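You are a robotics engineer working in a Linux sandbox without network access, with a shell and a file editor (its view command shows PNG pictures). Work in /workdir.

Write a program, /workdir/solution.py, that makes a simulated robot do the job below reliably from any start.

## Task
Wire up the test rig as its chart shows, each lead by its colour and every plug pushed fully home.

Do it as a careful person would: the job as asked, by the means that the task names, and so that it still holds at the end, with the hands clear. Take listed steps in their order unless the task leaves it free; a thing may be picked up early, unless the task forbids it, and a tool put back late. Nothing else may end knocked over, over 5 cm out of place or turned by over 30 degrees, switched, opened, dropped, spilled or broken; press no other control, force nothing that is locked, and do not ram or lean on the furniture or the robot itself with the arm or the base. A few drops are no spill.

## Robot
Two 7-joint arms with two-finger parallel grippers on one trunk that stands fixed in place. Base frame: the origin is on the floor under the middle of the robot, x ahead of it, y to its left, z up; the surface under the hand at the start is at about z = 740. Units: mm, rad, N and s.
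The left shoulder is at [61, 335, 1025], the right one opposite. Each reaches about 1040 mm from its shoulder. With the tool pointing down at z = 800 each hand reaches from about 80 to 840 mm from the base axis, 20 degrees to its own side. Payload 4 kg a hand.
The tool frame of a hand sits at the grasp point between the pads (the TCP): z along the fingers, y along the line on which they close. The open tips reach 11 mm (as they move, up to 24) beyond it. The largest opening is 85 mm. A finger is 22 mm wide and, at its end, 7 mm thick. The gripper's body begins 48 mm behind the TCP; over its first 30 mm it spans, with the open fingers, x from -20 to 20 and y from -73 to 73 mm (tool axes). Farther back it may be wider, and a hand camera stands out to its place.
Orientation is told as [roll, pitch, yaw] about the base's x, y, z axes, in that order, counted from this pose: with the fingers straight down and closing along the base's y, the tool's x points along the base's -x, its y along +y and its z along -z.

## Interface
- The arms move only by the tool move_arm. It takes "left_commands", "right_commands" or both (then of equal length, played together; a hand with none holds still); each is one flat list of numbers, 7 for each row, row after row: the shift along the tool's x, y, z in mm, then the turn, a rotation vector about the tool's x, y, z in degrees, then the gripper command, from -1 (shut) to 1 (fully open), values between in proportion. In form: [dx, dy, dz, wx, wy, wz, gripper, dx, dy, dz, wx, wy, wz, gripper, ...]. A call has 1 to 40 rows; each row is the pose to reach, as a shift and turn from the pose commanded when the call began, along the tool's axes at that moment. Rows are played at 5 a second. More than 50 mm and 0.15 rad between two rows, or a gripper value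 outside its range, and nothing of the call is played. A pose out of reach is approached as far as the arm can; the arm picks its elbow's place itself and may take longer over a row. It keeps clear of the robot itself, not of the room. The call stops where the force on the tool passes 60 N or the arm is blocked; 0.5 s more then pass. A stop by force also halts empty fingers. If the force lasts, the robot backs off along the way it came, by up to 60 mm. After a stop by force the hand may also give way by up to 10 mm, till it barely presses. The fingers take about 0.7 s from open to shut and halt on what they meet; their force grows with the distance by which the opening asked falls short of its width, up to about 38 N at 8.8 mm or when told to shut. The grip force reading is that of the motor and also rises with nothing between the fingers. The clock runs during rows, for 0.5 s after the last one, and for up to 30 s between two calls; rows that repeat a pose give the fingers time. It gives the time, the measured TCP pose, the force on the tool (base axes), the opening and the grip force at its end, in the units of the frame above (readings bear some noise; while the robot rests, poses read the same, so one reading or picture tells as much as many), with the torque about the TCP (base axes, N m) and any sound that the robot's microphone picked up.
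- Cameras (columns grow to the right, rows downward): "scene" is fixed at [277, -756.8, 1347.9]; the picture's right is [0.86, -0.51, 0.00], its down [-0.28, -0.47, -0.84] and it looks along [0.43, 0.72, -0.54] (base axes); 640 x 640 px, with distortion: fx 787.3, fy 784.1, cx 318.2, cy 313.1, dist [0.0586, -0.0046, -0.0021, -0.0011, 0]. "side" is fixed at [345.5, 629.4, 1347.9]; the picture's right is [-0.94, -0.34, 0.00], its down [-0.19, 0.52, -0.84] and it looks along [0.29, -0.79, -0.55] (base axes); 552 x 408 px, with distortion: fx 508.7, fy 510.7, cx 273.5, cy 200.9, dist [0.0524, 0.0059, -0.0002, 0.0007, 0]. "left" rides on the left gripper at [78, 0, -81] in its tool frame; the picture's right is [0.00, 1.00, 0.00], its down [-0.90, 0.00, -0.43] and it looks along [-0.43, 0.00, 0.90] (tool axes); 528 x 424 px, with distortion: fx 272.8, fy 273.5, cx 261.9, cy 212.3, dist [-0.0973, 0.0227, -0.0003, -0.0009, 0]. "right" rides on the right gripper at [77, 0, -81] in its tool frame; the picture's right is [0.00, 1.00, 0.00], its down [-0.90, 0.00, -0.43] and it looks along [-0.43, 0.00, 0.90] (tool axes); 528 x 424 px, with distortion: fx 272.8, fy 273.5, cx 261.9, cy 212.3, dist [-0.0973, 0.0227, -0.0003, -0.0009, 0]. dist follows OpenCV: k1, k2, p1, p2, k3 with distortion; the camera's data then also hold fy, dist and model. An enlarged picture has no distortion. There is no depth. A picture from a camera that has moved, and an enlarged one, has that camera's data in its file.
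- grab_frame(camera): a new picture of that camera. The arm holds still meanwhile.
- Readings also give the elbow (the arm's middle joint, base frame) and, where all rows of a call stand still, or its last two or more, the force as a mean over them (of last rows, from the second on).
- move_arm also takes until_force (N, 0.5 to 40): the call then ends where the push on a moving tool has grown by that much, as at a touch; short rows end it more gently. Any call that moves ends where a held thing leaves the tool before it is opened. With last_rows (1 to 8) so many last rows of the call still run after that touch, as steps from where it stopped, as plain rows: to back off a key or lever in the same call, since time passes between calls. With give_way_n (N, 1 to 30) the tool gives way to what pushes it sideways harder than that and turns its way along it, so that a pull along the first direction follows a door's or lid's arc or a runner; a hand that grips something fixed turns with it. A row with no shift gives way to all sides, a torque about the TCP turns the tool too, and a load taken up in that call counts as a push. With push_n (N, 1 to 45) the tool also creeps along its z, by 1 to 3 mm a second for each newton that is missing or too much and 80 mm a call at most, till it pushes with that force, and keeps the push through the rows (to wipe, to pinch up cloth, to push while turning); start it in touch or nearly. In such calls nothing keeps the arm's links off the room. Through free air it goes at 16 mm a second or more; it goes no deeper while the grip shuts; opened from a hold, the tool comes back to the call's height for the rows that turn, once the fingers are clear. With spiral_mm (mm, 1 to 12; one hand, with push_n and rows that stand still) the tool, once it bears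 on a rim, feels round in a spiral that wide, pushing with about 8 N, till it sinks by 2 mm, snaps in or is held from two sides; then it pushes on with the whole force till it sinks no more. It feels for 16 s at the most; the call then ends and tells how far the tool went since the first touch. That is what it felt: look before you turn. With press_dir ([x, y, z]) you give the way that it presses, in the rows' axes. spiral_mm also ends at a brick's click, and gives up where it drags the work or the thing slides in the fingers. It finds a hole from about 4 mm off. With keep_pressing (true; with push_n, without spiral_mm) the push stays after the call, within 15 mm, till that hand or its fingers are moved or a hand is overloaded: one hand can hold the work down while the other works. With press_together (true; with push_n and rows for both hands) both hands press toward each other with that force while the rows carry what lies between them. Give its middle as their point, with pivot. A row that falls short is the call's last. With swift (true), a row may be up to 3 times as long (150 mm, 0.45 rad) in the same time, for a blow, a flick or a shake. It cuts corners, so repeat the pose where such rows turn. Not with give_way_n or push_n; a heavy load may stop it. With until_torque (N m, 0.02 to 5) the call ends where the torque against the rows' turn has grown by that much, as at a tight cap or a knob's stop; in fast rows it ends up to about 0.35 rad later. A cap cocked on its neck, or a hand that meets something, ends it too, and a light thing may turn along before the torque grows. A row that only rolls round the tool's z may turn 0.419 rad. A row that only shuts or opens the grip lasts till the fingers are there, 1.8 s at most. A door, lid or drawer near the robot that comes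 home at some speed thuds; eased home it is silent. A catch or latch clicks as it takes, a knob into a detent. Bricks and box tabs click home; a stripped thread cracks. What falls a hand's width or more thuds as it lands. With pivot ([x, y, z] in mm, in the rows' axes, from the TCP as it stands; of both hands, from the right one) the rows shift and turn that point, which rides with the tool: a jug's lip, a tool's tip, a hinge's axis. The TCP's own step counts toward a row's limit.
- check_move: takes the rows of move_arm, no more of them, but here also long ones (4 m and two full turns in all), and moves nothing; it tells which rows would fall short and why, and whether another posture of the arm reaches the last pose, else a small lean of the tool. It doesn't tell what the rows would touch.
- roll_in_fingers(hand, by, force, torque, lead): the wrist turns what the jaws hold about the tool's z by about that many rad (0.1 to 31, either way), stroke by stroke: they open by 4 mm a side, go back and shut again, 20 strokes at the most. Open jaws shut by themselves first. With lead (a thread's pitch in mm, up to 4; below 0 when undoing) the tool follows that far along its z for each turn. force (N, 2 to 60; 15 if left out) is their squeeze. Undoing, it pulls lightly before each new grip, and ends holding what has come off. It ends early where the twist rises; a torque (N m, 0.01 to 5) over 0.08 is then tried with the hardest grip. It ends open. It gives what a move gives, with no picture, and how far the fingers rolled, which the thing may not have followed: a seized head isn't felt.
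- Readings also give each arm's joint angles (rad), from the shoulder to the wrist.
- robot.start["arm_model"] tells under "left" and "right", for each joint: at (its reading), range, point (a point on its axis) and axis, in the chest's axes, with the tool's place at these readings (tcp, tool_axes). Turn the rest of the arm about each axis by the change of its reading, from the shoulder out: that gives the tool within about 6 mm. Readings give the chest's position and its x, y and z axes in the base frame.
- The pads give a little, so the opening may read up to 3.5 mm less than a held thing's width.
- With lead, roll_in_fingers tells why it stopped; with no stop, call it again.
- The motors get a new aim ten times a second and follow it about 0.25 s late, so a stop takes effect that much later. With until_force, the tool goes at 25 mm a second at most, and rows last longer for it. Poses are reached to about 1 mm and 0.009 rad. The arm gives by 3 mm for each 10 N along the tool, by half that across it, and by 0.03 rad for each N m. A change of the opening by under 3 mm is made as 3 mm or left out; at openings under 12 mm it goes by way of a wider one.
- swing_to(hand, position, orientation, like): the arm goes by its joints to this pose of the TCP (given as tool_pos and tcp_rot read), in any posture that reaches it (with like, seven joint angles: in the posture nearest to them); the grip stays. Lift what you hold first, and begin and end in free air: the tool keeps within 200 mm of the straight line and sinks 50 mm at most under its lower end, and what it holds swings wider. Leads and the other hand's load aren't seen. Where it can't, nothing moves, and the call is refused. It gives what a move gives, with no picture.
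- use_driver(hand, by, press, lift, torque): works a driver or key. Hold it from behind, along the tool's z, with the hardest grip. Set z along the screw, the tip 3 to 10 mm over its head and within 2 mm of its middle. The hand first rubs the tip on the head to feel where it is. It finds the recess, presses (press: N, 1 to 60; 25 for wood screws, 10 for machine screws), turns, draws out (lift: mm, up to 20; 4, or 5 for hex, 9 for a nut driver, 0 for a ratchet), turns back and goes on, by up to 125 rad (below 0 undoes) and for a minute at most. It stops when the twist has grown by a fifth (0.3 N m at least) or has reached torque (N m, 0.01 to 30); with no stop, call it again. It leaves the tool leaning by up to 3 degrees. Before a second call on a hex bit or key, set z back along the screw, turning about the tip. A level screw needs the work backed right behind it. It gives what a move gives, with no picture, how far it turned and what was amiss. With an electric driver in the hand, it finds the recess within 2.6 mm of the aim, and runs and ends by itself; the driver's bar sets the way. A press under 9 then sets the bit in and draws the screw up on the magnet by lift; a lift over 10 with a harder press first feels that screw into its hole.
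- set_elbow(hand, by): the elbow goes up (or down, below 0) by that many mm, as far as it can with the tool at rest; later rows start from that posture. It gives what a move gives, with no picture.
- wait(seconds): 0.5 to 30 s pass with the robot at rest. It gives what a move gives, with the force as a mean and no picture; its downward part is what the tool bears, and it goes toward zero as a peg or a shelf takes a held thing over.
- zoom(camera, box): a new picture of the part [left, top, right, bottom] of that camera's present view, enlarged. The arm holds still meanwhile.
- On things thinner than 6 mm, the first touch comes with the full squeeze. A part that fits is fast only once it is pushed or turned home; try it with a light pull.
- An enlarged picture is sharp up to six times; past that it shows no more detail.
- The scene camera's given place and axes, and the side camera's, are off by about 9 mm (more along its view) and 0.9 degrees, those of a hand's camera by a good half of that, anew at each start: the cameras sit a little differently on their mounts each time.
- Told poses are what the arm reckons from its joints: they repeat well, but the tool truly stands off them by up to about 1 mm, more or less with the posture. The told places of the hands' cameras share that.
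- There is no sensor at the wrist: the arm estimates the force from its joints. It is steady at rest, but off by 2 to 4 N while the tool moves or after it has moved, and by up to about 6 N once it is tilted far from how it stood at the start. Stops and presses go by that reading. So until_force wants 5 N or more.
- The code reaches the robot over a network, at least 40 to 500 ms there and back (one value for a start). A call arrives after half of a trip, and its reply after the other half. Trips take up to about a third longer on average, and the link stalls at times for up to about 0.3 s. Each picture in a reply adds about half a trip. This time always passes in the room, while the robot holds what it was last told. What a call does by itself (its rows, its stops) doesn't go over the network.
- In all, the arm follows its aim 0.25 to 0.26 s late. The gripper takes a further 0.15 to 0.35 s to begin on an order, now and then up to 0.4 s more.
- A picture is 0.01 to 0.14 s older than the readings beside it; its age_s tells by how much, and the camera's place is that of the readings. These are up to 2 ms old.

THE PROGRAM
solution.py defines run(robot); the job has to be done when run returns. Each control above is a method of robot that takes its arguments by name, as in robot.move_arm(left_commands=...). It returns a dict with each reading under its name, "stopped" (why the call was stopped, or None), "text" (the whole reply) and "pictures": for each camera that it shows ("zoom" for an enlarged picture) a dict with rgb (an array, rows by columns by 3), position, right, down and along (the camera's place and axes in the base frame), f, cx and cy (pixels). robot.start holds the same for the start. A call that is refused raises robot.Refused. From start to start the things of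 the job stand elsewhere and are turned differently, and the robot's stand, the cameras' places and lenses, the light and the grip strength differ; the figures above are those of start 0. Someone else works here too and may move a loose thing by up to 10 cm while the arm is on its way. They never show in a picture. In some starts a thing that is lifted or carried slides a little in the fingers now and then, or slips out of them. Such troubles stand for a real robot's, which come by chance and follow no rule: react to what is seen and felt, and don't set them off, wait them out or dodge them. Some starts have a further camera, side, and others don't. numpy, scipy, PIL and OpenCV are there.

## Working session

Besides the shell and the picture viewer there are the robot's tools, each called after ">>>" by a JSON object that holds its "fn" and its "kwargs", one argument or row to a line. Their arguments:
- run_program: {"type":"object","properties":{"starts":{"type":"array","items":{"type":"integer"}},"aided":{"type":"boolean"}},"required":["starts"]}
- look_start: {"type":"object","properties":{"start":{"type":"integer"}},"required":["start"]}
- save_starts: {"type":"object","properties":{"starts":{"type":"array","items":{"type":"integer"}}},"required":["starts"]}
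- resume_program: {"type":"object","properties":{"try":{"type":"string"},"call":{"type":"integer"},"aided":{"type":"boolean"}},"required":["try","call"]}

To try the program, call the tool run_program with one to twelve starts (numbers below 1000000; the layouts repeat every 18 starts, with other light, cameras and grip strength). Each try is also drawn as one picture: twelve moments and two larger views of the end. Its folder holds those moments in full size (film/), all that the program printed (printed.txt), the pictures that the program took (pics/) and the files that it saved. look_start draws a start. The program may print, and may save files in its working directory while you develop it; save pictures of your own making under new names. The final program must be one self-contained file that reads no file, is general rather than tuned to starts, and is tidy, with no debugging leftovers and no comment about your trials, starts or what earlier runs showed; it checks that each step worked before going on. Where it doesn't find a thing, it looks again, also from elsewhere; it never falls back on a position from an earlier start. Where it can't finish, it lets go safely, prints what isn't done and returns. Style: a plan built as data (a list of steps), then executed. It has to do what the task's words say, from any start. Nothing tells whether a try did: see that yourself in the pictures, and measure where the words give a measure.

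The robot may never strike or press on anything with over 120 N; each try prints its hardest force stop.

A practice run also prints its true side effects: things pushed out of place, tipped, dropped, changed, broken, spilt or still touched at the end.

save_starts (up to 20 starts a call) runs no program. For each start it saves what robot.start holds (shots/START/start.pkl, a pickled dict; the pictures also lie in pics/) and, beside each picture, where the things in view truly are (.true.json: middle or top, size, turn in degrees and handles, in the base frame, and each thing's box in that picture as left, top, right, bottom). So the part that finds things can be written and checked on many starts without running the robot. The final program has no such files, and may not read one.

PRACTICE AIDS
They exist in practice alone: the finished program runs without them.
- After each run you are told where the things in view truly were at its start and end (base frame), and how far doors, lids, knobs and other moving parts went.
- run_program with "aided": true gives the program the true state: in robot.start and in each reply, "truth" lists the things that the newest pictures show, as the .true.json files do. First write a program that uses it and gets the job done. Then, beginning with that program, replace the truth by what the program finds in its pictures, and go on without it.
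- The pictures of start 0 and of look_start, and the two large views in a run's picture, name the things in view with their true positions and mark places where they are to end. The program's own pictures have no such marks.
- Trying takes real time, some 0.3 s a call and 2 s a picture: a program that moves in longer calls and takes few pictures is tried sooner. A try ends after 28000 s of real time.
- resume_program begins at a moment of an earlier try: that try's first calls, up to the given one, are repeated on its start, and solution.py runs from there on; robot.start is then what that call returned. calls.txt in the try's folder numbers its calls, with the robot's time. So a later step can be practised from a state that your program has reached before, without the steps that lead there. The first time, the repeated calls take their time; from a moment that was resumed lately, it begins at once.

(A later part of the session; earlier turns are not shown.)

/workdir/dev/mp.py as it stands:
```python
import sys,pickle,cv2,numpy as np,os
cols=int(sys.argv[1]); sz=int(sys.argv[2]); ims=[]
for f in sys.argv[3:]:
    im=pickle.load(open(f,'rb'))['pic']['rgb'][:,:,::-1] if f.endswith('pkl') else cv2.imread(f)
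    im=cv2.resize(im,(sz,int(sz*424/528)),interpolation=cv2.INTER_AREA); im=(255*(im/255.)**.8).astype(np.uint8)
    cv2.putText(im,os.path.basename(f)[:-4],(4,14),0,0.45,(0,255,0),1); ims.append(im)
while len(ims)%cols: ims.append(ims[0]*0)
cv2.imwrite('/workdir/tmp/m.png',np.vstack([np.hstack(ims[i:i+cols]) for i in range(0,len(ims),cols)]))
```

>>> {"fn": "run_program", "kwargs": {
  "starts": [51012,51103,51194,51285,51376,51467,51558,51649,51740,51831,51922,52013]
}}

```text
start 51012: the program ran to its end; ended at 537 s after 432 calls; force stops 0; side effects: none; picture: runs/052_start51012/film.png
truly, at the start (base frame, mm): blue lead middle [808.0, -359.0, 743.0]; blue plug middle [824.0, -283.0, 745.0], turned -27.0 degrees; blue plug middle [862.0, -302.0, 745.0], turned -27.0 degrees; yellow lead middle [668.0, -389.0, 743.0]; yellow plug middle [677.0, -311.0, 745.0], turned -22.0 degrees; yellow plug middle [716.0, -326.0, 745.0], turned -22.0 degrees; orange lead middle [471.0, -233.0, 743.0]; orange plug middle [481.0, -156.0, 745.0], turned -23.0 degrees; orange plug middle [519.0, -172.0, 745.0], turned -23.0 degrees; green lead middle [711.0, 235.0, 742.0]; green plug middle [672.0, 171.0, 743.0], turned -14.0 degrees; green plug middle [713.0, 161.0, 743.0], turned -14.0 degrees; purple lead middle [468.0, 144.0, 742.0]; purple plug middle [488.0, 73.0, 743.0], turned 32.0 degrees; purple plug middle [523.0, 95.0, 743.0], turned 32.0 degrees
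truly, at the end (base frame, mm): blue lead middle [695.0, -131.0, 880.0]; blue plug middle [693.0, -184.0, 823.0], turned 18.0 degrees; blue plug middle [693.0, -95.0, 794.0], turned 58.0 degrees; yellow lead middle [667.0, -131.0, 880.0]; yellow plug middle [665.0, -184.0, 823.0], turned 16.0 degrees; yellow plug middle [665.0, -95.0, 793.0], turned 56.0 degrees; orange lead middle [638.0, -132.0, 880.0]; orange plug middle [637.0, -184.0, 824.0], turned 5.0 degrees; orange plug middle [637.0, -95.0, 793.0], turned 57.0 degrees; green lead middle [675.0, 41.0, 852.0]; green plug middle [705.0, 72.0, 808.0], turned -90.0 degrees; green plug middle [630.0, 56.0, 778.0], turned -89.0 degrees; purple lead middle [660.0, 7.0, 846.0]; purple plug middle [630.0, 27.0, 778.0], turned -90.0 degrees; purple plug middle [643.0, -41.0, 794.0], turned -91.0 degrees; motor heatsink middle [560.0, 450.0, 749.0], turned -90.0 degrees
blue: motor A to controller A
yellow: motor B to controller B
orange: motor C to controller C
purple: controller RX to receiver CH2
green: receiver CH1 to servo IN
done: all leads are plugged in as the chart shows

start 51103: the program ran to its end; ended at 583 s after 448 calls; force stops 0; side effects: none; picture: runs/052_start51103/film.png
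truly, at the start (base frame, mm): blue lead middle [829.0, -321.0, 743.0]; blue plug middle [787.0, -255.0, 745.0], turned 17.0 degrees; blue plug middle [827.0, -243.0, 745.0], turned 17.0 degrees; yellow lead middle [716.0, -294.0, 743.0]; yellow plug middle [689.0, -220.0, 745.0], turned 5.0 degrees; yellow plug middle [731.0, -217.0, 745.0], turned 5.0 degrees; orange lead middle [598.0, -225.0, 743.0]; orange plug middle [572.0, -151.0, 745.0], turned 4.0 degrees; orange plug middle [614.0, -148.0, 745.0], turned 4.0 degrees; green lead middle [720.0, 282.0, 742.0]; green plug middle [723.0, 208.0, 743.0], turned 20.0 degrees; green plug middle [763.0, 222.0, 743.0], turned 20.0 degrees; purple lead middle [526.0, 162.0, 742.0]; purple plug middle [535.0, 89.0, 743.0], turned 23.0 degrees; purple plug middle [574.0, 105.0, 743.0], turned 23.0 degrees
truly, at the end (base frame, mm): blue lead middle [743.0, -81.0, 880.0]; blue plug middle [743.0, -133.0, 824.0], turned 18.0 degrees; blue plug middle [743.0, -45.0, 794.0], turned 55.0 degrees; yellow lead middle [717.0, -81.0, 880.0]; yellow plug middle [715.0, -133.0, 824.0], turned 17.0 degrees; yellow plug middle [715.0, -45.0, 794.0], turned 55.0 degrees; orange lead middle [690.0, -81.0, 880.0]; orange plug middle [687.0, -133.0, 824.0], turned 15.0 degrees; orange plug middle [687.0, -45.0, 794.0], turned 55.0 degrees; green lead middle [728.0, 90.0, 849.0]; green plug middle [755.0, 122.0, 808.0], turned -90.0 degrees; green plug middle [680.0, 106.0, 778.0], turned -89.0 degrees; purple lead middle [713.0, 57.0, 844.0]; purple plug middle [680.0, 76.0, 778.0], turned -90.0 degrees; purple plug middle [693.0, 9.0, 794.0], turned -90.0 degrees; motor heatsink middle [610.0, 500.0, 749.0], turned -90.0 degrees
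blue: motor A to controller A
yellow: motor B to controller B
orange: motor C to controller C
purple: controller RX to receiver CH2
green: receiver CH1 to servo IN
done: all leads are plugged in as the chart shows

start 51194: the program ran to its end; ended at 494 s after 452 calls; force stops 0; side effects: none; picture: runs/052_start51194/film.png
truly, at the start (base frame, mm): blue lead middle [874.0, -287.0, 743.0]; blue plug middle [854.0, -211.0, 745.0], turned 0.0 degrees; blue plug middle [896.0, -211.0, 745.0], turned 0.0 degrees; yellow lead middle [650.0, -352.0, 743.0]; yellow plug middle [632.0, -276.0, 745.0], turned -3.0 degrees; yellow plug middle [674.0, -278.0, 745.0], turned -2.0 degrees; orange lead middle [522.0, -208.0, 743.0]; orange plug middle [504.0, -132.0, 745.0], turned -2.0 degrees; orange plug middle [546.0, -133.0, 745.0], turned -2.0 degrees; green lead middle [714.0, 264.0, 742.0]; green plug middle [697.0, 192.0, 743.0], turned 3.0 degrees; green plug middle [739.0, 194.0, 743.0], turned 3.0 degrees; purple lead middle [523.0, 163.0, 742.0]; purple plug middle [464.0, 118.0, 743.0], turned -37.0 degrees; purple plug middle [498.0, 93.0, 743.0], turned -37.0 degrees; motor heatsink middle [560.0, 500.0, 749.0], turned -90.0 degrees
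truly, at the end (base frame, mm): blue lead middle [695.0, -80.0, 880.0]; blue plug middle [693.0, -133.0, 824.0], turned 16.0 degrees; blue plug middle [693.0, -44.0, 794.0], turned 55.0 degrees; yellow lead middle [665.0, -81.0, 880.0]; yellow plug middle [665.0, -134.0, 824.0], turned 9.0 degrees; yellow plug middle [665.0, -45.0, 794.0], turned 54.0 degrees; orange lead middle [638.0, -81.0, 880.0]; orange plug middle [637.0, -133.0, 824.0], turned 15.0 degrees; orange plug middle [637.0, -45.0, 794.0], turned 57.0 degrees; green lead middle [677.0, 89.0, 849.0]; green plug middle [705.0, 122.0, 808.0], turned -88.0 degrees; green plug middle [630.0, 106.0, 778.0], turned -90.0 degrees; purple lead middle [660.0, 35.0, 790.0]; purple plug middle [643.0, 9.0, 794.0], turned -90.0 degrees; purple plug middle [630.0, 76.0, 778.0], turned -88.0 degrees; motor heatsink middle [560.0, 500.0, 749.0], turned -90.0 degrees
blue: motor A to controller A
yellow: motor B to controller B
orange: motor C to controller C
purple: controller RX to receiver CH2
green: receiver CH1 to servo IN
done: all leads are plugged in as the chart shows

start 51285: the program ran to its end; ended at 486 s after 450 calls; force stops 0; side effects: none; picture: runs/052_start51285/film.png
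truly, at the start (base frame, mm): blue lead middle [786.0, -311.0, 743.0]; blue plug middle [809.0, -236.0, 745.0], turned -33.0 degrees; blue plug middle [844.0, -259.0, 745.0], turned -33.0 degrees; yellow lead middle [690.0, -301.0, 743.0]; yellow plug middle [662.0, -228.0, 745.0], turned 5.0 degrees; yellow plug middle [704.0, -224.0, 745.0], turned 5.0 degrees; orange lead middle [567.0, -316.0, 743.0]; orange plug middle [542.0, -241.0, 745.0], turned 3.0 degrees; orange plug middle [584.0, -239.0, 745.0], turned 3.0 degrees; green lead middle [688.0, 296.0, 742.0]; green plug middle [694.0, 222.0, 743.0], turned 22.0 degrees; green plug middle [733.0, 237.0, 743.0], turned 22.0 degrees; purple lead middle [564.0, 303.0, 742.0]; purple plug middle [548.0, 231.0, 743.0], turned 4.0 degrees; purple plug middle [590.0, 234.0, 743.0], turned 4.0 degrees
truly, at the end (base frame, mm): blue lead middle [695.0, -81.0, 880.0]; blue plug middle [693.0, -134.0, 824.0], turned 15.0 degrees; blue plug middle [693.0, -45.0, 794.0], turned 59.0 degrees; yellow lead middle [667.0, -81.0, 880.0]; yellow plug middle [665.0, -133.0, 824.0], turned 14.0 degrees; yellow plug middle [665.0, -45.0, 793.0], turned 58.0 degrees; orange lead middle [637.0, -82.0, 880.0]; orange plug middle [637.0, -134.0, 824.0], turned 10.0 degrees; orange plug middle [637.0, -45.0, 793.0], turned 55.0 degrees; green lead middle [677.0, 91.0, 852.0]; green plug middle [705.0, 123.0, 808.0], turned -91.0 degrees; green plug middle [630.0, 106.0, 778.0], turned -90.0 degrees; purple lead middle [661.0, 57.0, 846.0]; purple plug middle [630.0, 76.0, 778.0], turned -90.0 degrees; purple plug middle [643.0, 9.0, 794.0], turned -91.0 degrees; motor heatsink middle [560.0, 500.0, 749.0], turned -90.0 degrees
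blue: motor A to controller A
yellow: motor B to controller B
orange: motor C to controller C
purple: controller RX to receiver CH2
green: receiver CH1 to servo IN
done: all leads are plugged in as the chart shows

start 51376: the program ran to its end; ended at 540 s after 478 calls; force stops 0; side effects: none; picture: runs/052_start51376/film.png
truly, at the start (base frame, mm): blue lead middle [796.0, -353.0, 743.0]; blue plug middle [761.0, -284.0, 745.0], turned 11.0 degrees; blue plug middle [802.0, -275.0, 745.0], turned 12.0 degrees; yellow lead middle [662.0, -299.0, 743.0]; yellow plug middle [643.0, -223.0, 745.0], turned -1.0 degrees; yellow plug middle [685.0, -224.0, 745.0], turned -1.0 degrees; orange lead middle [481.0, -280.0, 743.0]; orange plug middle [511.0, -207.0, 745.0], turned -38.0 degrees; orange plug middle [544.0, -233.0, 745.0], turned -38.0 degrees; green lead middle [713.0, 288.0, 742.0]; green plug middle [696.0, 216.0, 743.0], turned 3.0 degrees; green plug middle [737.0, 219.0, 743.0], turned 3.0 degrees; purple lead middle [523.0, 283.0, 742.0]; purple plug middle [521.0, 209.0, 743.0], turned 15.0 degrees; purple plug middle [562.0, 220.0, 743.0], turned 15.0 degrees
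truly, at the end (base frame, mm): blue lead middle [696.0, -82.0, 880.0]; blue plug middle [693.0, -134.0, 823.0], turned 17.0 degrees; blue plug middle [693.0, -45.0, 794.0], turned 53.0 degrees; yellow lead middle [666.0, -81.0, 880.0]; yellow plug middle [665.0, -134.0, 823.0], turned 16.0 degrees; yellow plug middle [665.0, -45.0, 793.0], turned 53.0 degrees; orange lead middle [638.0, -82.0, 880.0]; orange plug middle [637.0, -134.0, 823.0], turned 11.0 degrees; orange plug middle [637.0, -45.0, 793.0], turned 55.0 degrees; green lead middle [679.0, 88.0, 847.0]; green plug middle [705.0, 122.0, 808.0], turned -91.0 degrees; green plug middle [630.0, 106.0, 778.0], turned -89.0 degrees; purple lead middle [666.0, 57.0, 841.0]; purple plug middle [630.0, 76.0, 778.0], turned -89.0 degrees; purple plug middle [643.0, 9.0, 794.0], turned -90.0 degrees; motor heatsink middle [560.0, 500.0, 749.0], turned -90.0 degrees
blue: motor A to controller A
yellow: motor B to controller B
orange: motor C to controller C
purple: controller RX to receiver CH2
green: receiver CH1 to servo IN
setback: stopped in row 4 (left hand): the held thing left the tool; the commanded pose is now the measured one
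done: all leads are plugged in as the chart shows

start 51467: the program ran to its end; ended at 489 s after 437 calls; force stops 0; side effects: none; picture: runs/052_start51467/film.png
truly, at the start (base frame, mm): blue lead middle [850.0, -382.0, 743.0]; blue plug middle [794.0, -328.0, 745.0], turned 31.0 degrees; blue plug middle [830.0, -306.0, 745.0], turned 31.0 degrees; yellow lead middle [506.0, -247.0, 743.0]; yellow plug middle [531.0, -173.0, 745.0], turned -34.0 degrees; yellow plug middle [566.0, -196.0, 745.0], turned -33.0 degrees; orange lead middle [439.0, -256.0, 743.0]; orange plug middle [435.0, -178.0, 745.0], turned -13.0 degrees; orange plug middle [476.0, -187.0, 745.0], turned -13.0 degrees; green lead middle [655.0, 231.0, 743.0]; green plug middle [674.0, 166.0, 743.0], turned 37.0 degrees; green plug middle [704.0, 172.0, 743.0], turned 28.0 degrees; purple lead middle [613.0, 205.0, 743.0]; purple plug middle [591.0, 135.0, 743.0], turned -1.0 degrees; purple plug middle [630.0, 133.0, 744.0], turned -4.0 degrees
truly, at the end (base frame, mm): blue lead middle [693.0, -131.0, 880.0]; blue plug middle [693.0, -184.0, 824.0], turned 10.0 degrees; blue plug middle [693.0, -95.0, 793.0], turned 59.0 degrees; yellow lead middle [666.0, -131.0, 880.0]; yellow plug middle [665.0, -184.0, 823.0], turned 8.0 degrees; yellow plug middle [665.0, -95.0, 793.0], turned 59.0 degrees; orange lead middle [640.0, -131.0, 880.0]; orange plug middle [637.0, -184.0, 824.0], turned 1.0 degrees; orange plug middle [637.0, -95.0, 794.0], turned 52.0 degrees; green lead middle [680.0, 38.0, 847.0]; green plug middle [705.0, 73.0, 808.0], turned -90.0 degrees; green plug middle [630.0, 56.0, 778.0], turned -90.0 degrees; purple lead middle [657.0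, 7.0, 849.0]; purple plug middle [630.0, 26.0, 778.0], turned -89.0 degrees; purple plug middle [643.0, -41.0, 794.0], turned -90.0 degrees; motor heatsink middle [560.0, 450.0, 749.0], turned -90.0 degrees
blue: motor A to controller A
yellow: motor B to controller B
orange: motor C to controller C
purple: controller RX to receiver CH2
green: receiver CH1 to servo IN
setback: the green lead is in the way of the purple one
done: all leads are plugged in as the chart shows

start 51558: the program ran to its end; ended at 490 s after 431 calls; force stops 0; side effects: none; picture: runs/052_start51558/film.png
truly, at the start (base frame, mm): blue lead middle [769.0, -263.0, 743.0]; blue plug middle [757.0, -186.0, 745.0], turned -6.0 degrees; blue plug middle [799.0, -191.0, 745.0], turned -6.0 degrees; yellow lead middle [628.0, -254.0, 743.0]; yellow plug middle [640.0, -177.0, 745.0], turned -24.0 degrees; yellow plug middle [679.0, -194.0, 745.0], turned -24.0 degrees; orange lead middle [564.0, -244.0, 743.0]; orange plug middle [559.0, -166.0, 745.0], turned -12.0 degrees; orange plug middle [601.0, -174.0, 745.0], turned -12.0 degrees; green lead middle [696.0, 313.0, 742.0]; green plug middle [691.0, 239.0, 743.0], turned 13.0 degrees; green plug middle [732.0, 248.0, 743.0], turned 13.0 degrees; purple lead middle [527.0, 261.0, 742.0]; purple plug middle [514.0, 188.0, 743.0], turned 6.0 degrees; purple plug middle [556.0, 193.0, 743.0], turned 6.0 degrees
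truly, at the end (base frame, mm): blue lead middle [693.0, -31.0, 880.0]; blue plug middle [693.0, -84.0, 823.0], turned 20.0 degrees; blue plug middle [693.0, 5.0, 794.0], turned 58.0 degrees; yellow lead middle [665.0, -31.0, 880.0]; yellow plug middle [665.0, -84.0, 823.0], turned 17.0 degrees; yellow plug middle [665.0, 5.0, 794.0], turned 57.0 degrees; orange lead middle [639.0, -31.0, 880.0]; orange plug middle [637.0, -84.0, 823.0], turned 16.0 degrees; orange plug middle [637.0, 5.0, 794.0], turned 55.0 degrees; green lead middle [678.0, 140.0, 849.0]; green plug middle [705.0, 172.0, 808.0], turned -90.0 degrees; green plug middle [630.0, 156.0, 778.0], turned -88.0 degrees; purple lead middle [664.0, 106.0, 844.0]; purple plug middle [630.0, 126.0, 778.0], turned -90.0 degrees; purple plug middle [643.0, 59.0, 794.0], turned -90.0 degrees; motor heatsink middle [560.0, 550.0, 749.0], turned -90.0 degrees
blue: motor A to controller A
yellow: motor B to controller B
orange: motor C to controller C
purple: controller RX to receiver CH2
green: receiver CH1 to servo IN
done: all leads are plugged in as the chart shows

start 51649: the program ran to its end; ended at 707 s after 489 calls; force stops 0; side effects: none; picture: runs/052_start51649/film.png
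truly, at the start (base frame, mm): blue lead middle [752.0, -362.0, 743.0]; blue plug middle [753.0, -284.0, 745.0], turned -16.0 degrees; blue plug middle [793.0, -295.0, 745.0], turned -16.0 degrees; yellow lead middle [492.0, -306.0, 743.0]; yellow plug middle [471.0, -231.0, 745.0], turned 0.0 degrees; yellow plug middle [513.0, -231.0, 745.0], turned 1.0 degrees; orange lead middle [492.0, -378.0, 745.0]; orange plug middle [452.0, -310.0, 745.0], turned 16.0 degrees; orange plug middle [494.0, -300.0, 745.0], turned 13.0 degrees; green lead middle [639.0, 254.0, 742.0]; green plug middle [635.0, 180.0, 743.0], turned 14.0 degrees; green plug middle [675.0, 190.0, 743.0], turned 14.0 degrees; purple lead middle [410.0, 143.0, 742.0]; purple plug middle [429.0, 71.0, 743.0], turned 31.0 degrees; purple plug middle [465.0, 93.0, 743.0], turned 31.0 degrees
truly, at the end (base frame, mm): blue lead middle [644.0, -131.0, 880.0]; blue plug middle [643.0, -184.0, 824.0], turned 20.0 degrees; blue plug middle [643.0, -95.0, 794.0], turned 57.0 degrees; yellow lead middle [621.0, -132.0, 880.0]; yellow plug middle [615.0, -184.0, 824.0], turned 12.0 degrees; yellow plug middle [615.0, -95.0, 794.0], turned 50.0 degrees; orange lead middle [599.0, -136.0, 879.0]; orange plug middle [587.0, -183.0, 824.0], turned 9.0 degrees; orange plug middle [587.0, -95.0, 793.0], turned 74.0 degrees; green lead middle [625.0, 41.0, 852.0]; green plug middle [655.0, 72.0, 808.0], turned -90.0 degrees; green plug middle [580.0, 56.0, 778.0], turned -90.0 degrees; purple lead middle [610.0, 7.0, 846.0]; purple plug middle [580.0, 26.0, 778.0], turned -89.0 degrees; purple plug middle [593.0, -41.0, 794.0], turned -91.0 degrees; motor heatsink middle [510.0, 450.0, 749.0], turned -90.0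 degrees
blue: motor A to controller A
yellow: motor B to controller B
orange: motor C to controller C
purple: controller RX to receiver CH2
green: receiver CH1 to servo IN
setback: a plug of the blue lead has slipped from the fingers
setback: the orange lead is in the way of the yellow one
setback: the orange lead is no longer where it was
done: all leads are plugged in as the chart shows

start 51740: the program ran to its end; ended at 477 s after 423 calls; force stops 0; side effects: none; picture: runs/052_start51740/film.png
truly, at the start (base frame, mm): blue lead middle [773.0, -252.0, 743.0]; blue plug middle [776.0, -174.0, 745.0], turned -17.0 degrees; blue plug middle [816.0, -187.0, 745.0], turned -17.0 degrees; yellow lead middle [585.0, -266.0, 743.0]; yellow plug middle [567.0, -190.0, 745.0], turned -2.0 degrees; yellow plug middle [609.0, -192.0, 745.0], turned -2.0 degrees; orange lead middle [432.0, -184.0, 743.0]; orange plug middle [430.0, -106.0, 745.0], turned -14.0 degrees; orange plug middle [471.0, -116.0, 745.0], turned -14.0 degrees; green lead middle [653.0, 335.0, 742.0]; green plug middle [632.0, 264.0, 743.0], turned 0.0 degrees; green plug middle [674.0, 265.0, 743.0], turned 0.0 degrees; purple lead middle [464.0, 287.0, 742.0]; purple plug middle [429.0, 222.0, 743.0], turned -12.0 degrees; purple plug middle [470.0, 213.0, 743.0], turned -12.0 degrees
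truly, at the end (base frame, mm): blue lead middle [645.0, -32.0, 880.0]; blue plug middle [643.0, -84.0, 824.0], turned 19.0 degrees; blue plug middle [643.0, 5.0, 793.0], turned 60.0 degrees; yellow lead middle [616.0, -32.0, 880.0]; yellow plug middle [615.0, -84.0, 823.0], turned 14.0 degrees; yellow plug middle [615.0, 5.0, 794.0], turned 56.0 degrees; orange lead middle [590.0, -32.0, 880.0]; orange plug middle [587.0, -84.0, 823.0], turned 1.0 degrees; orange plug middle [587.0, 5.0, 794.0], turned 53.0 degrees; green lead middle [627.0, 137.0, 848.0]; green plug middle [655.0, 172.0, 808.0], turned -91.0 degrees; green plug middle [580.0, 156.0, 778.0], turned -90.0 degrees; purple lead middle [613.0, 106.0, 843.0]; purple plug middle [580.0, 126.0, 778.0], turned -90.0 degrees; purple plug middle [593.0, 59.0, 794.0], turned -91.0 degrees; motor heatsink middle [510.0, 550.0, 749.0], turned -90.0 degrees
blue: motor A to controller A
yellow: motor B to controller B
orange: motor C to controller C
purple: controller RX to receiver CH2
green: receiver CH1 to servo IN
done: all leads are plugged in as the chart shows

start 51831: the program ran to its end; ended at 468 s after 436 calls; force stops 0; side effects: none; picture: runs/052_start51831/film.png
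truly, at the start (base frame, mm): blue lead middle [718.0, -366.0, 743.0]; blue plug middle [726.0, -288.0, 745.0], turned -21.0 degrees; blue plug middle [765.0, -303.0, 745.0], turned -21.0 degrees; yellow lead middle [630.0, -346.0, 743.0]; yellow plug middle [629.0, -268.0, 745.0], turned -15.0 degrees; yellow plug middle [670.0, -279.0, 745.0], turned -15.0 degrees; orange lead middle [502.0, -293.0, 743.0]; orange plug middle [497.0, -214.0, 745.0], turned -12.0 degrees; orange plug middle [539.0, -223.0, 745.0], turned -12.0 degrees; green lead middle [737.0, 298.0, 742.0]; green plug middle [735.0, 224.0, 743.0], turned 15.0 degrees; green plug middle [775.0, 234.0, 743.0], turned 15.0 degrees; purple lead middle [513.0, 203.0, 742.0]; purple plug middle [530.0, 131.0, 743.0], turned 29.0 degrees; purple plug middle [567.0, 151.0, 743.0], turned 29.0 degrees
truly, at the end (base frame, mm): blue lead middle [696.0, -82.0, 880.0]; blue plug middle [693.0, -134.0, 824.0], turned 16.0 degrees; blue plug middle [693.0, -45.0, 794.0], turned 55.0 degrees; yellow lead middle [667.0, -81.0, 880.0]; yellow plug middle [665.0, -134.0, 823.0], turned 15.0 degrees; yellow plug middle [665.0, -45.0, 793.0], turned 56.0 degrees; orange lead middle [641.0, -82.0, 880.0]; orange plug middle [637.0, -133.0, 824.0], turned 3.0 degrees; orange plug middle [637.0, -45.0, 794.0], turned 51.0 degrees; green lead middle [676.0, 90.0, 851.0]; green plug middle [705.0, 122.0, 808.0], turned -90.0 degrees; green plug middle [630.0, 106.0, 778.0], turned -89.0 degrees; purple lead middle [661.0, 57.0, 845.0]; purple plug middle [630.0, 76.0, 778.0], turned -90.0 degrees; purple plug middle [643.0, 9.0, 794.0], turned -90.0 degrees; motor heatsink middle [560.0, 500.0, 749.0], turned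 -90.0 degrees
blue: motor A to controller A
yellow: motor B to controller B
orange: motor C to controller C
purple: controller RX to receiver CH2
green: receiver CH1 to servo IN
done: all leads are plugged in as the chart shows

start 51922: the program ran to its end; ended at 534 s after 430 calls; force stops 0; side effects: none; picture: runs/052_start51922/film.png
truly, at the start (base frame, mm): blue lead middle [771.0, -268.0, 743.0]; blue plug middle [793.0, -193.0, 745.0], turned -32.0 degrees; blue plug middle [829.0, -215.0, 745.0], turned -32.0 degrees; yellow lead middle [627.0, -291.0, 743.0]; yellow plug middle [657.0, -218.0, 745.0], turned -38.0 degrees; yellow plug middle [690.0, -244.0, 745.0], turned -38.0 degrees; orange lead middle [529.0, -167.0, 743.0]; orange plug middle [471.0, -115.0, 745.0], turned 32.0 degrees; orange plug middle [506.0, -92.0, 745.0], turned 32.0 degrees; green lead middle [659.0, 289.0, 742.0]; green plug middle [687.0, 221.0, 743.0], turned 39.0 degrees; green plug middle [719.0, 247.0, 743.0], turned 39.0 degrees; purple lead middle [524.0, 201.0, 742.0]; purple plug middle [527.0, 127.0, 743.0], turned 18.0 degrees; purple plug middle [566.0, 140.0, 743.0], turned 18.0 degrees; motor heatsink middle [560.0, 550.0, 749.0], turned -90.0 degrees
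truly, at the end (base frame, mm): blue lead middle [694.0, -31.0, 880.0]; blue plug middle [693.0, -83.0, 824.0], turned 18.0 degrees; blue plug middle [693.0, 5.0, 793.0], turned 61.0 degrees; yellow lead middle [666.0, -32.0, 880.0]; yellow plug middle [665.0, -84.0, 823.0], turned 21.0 degrees; yellow plug middle [665.0, 5.0, 793.0], turned 65.0 degrees; orange lead middle [638.0, -31.0, 880.0]; orange plug middle [637.0, -84.0, 823.0], turned 18.0 degrees; orange plug middle [637.0, 5.0, 794.0], turned 59.0 degrees; green lead middle [676.0, 140.0, 851.0]; green plug middle [705.0, 172.0, 808.0], turned -91.0 degrees; green plug middle [630.0, 156.0, 778.0], turned -89.0 degrees; purple lead middle [661.0, 107.0, 846.0]; purple plug middle [630.0, 126.0, 778.0], turned -90.0 degrees; purple plug middle [643.0, 59.0, 794.0], turned -90.0 degrees; motor heatsink middle [560.0, 550.0, 749.0], turned -90.0 degrees
blue: motor A to controller A
yellow: motor B to controller B
orange: motor C to controller C
purple: controller RX to receiver CH2
green: receiver CH1 to servo IN
setback: the yellow plug can't be made out over motor B
done: all leads are plugged in as the chart shows

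start 52013: the program ran to its end; ended at 552 s after 435 calls; force stops 0; side effects: none; picture: runs/052_start52013/film.png
truly, at the start (base frame, mm): blue lead middle [857.0, -343.0, 743.0]; blue plug middle [800.0, -290.0, 745.0], turned 32.0 degrees; blue plug middle [835.0, -268.0, 745.0], turned 32.0 degrees; yellow lead middle [734.0, -408.0, 743.0]; yellow plug middle [704.0, -336.0, 745.0], turned 7.0 degrees; yellow plug middle [745.0, -331.0, 745.0], turned 8.0 degrees; orange lead middle [512.0, -333.0, 743.0]; orange plug middle [483.0, -260.0, 745.0], turned 6.0 degrees; orange plug middle [524.0, -256.0, 745.0], turned 6.0 degrees; green lead middle [749.0, 248.0, 742.0]; green plug middle [743.0, 174.0, 743.0], turned 12.0 degrees; green plug middle [784.0, 183.0, 743.0], turned 12.0 degrees; purple lead middle [596.0, 192.0, 742.0]; purple plug middle [622.0, 123.0, 743.0], turned 36.0 degrees; purple plug middle [655.0, 147.0, 743.0], turned 36.0 degrees; motor heatsink middle [610.0, 450.0, 749.0], turned -90.0 degrees
truly, at the end (base frame, mm): blue lead middle [744.0, -131.0, 880.0]; blue plug middle [743.0, -184.0, 824.0], turned 17.0 degrees; blue plug middle [743.0, -95.0, 794.0], turned 56.0 degrees; yellow lead middle [715.0, -131.0, 880.0]; yellow plug middle [715.0, -184.0, 824.0], turned 16.0 degrees; yellow plug middle [715.0, -95.0, 794.0], turned 56.0 degrees; orange lead middle [689.0, -131.0, 880.0]; orange plug middle [687.0, -183.0, 824.0], turned 16.0 degrees; orange plug middle [687.0, -95.0, 793.0], turned 59.0 degrees; green lead middle [727.0, 39.0, 849.0]; green plug middle [755.0, 72.0, 808.0], turned -92.0 degrees; green plug middle [680.0, 56.0, 778.0], turned -89.0 degrees; purple lead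 middle [713.0, 6.0, 844.0]; purple plug middle [680.0, 26.0, 778.0], turned -90.0 degrees; purple plug middle [693.0, -41.0, 794.0], turned -91.0 degrees; rear wing middle [699.0, 455.0, 751.0], turned 0.0 degrees
blue: motor A to controller A
yellow: motor B to controller B
orange: motor C to controller C
purple: controller RX to receiver CH2
green: receiver CH1 to servo IN
done: all leads are plugged in as the chart shows
```

```bash
cd /workdir && ls runs/052_start51194/pics/*.png | tail -6; python3 dev/mp.py 2 640 $(ls runs/052_start51194/pics/*.png | tail -4)
```

```text
runs/052_start51194/pics/474_zoom.png
runs/052_start51194/pics/475_zoom.png
runs/052_start51194/pics/493_zoom.png
runs/052_start51194/pics/494_zoom.png
runs/052_start51194/pics/495_zoom.png
runs/052_start51194/pics/496_zoom.png
```

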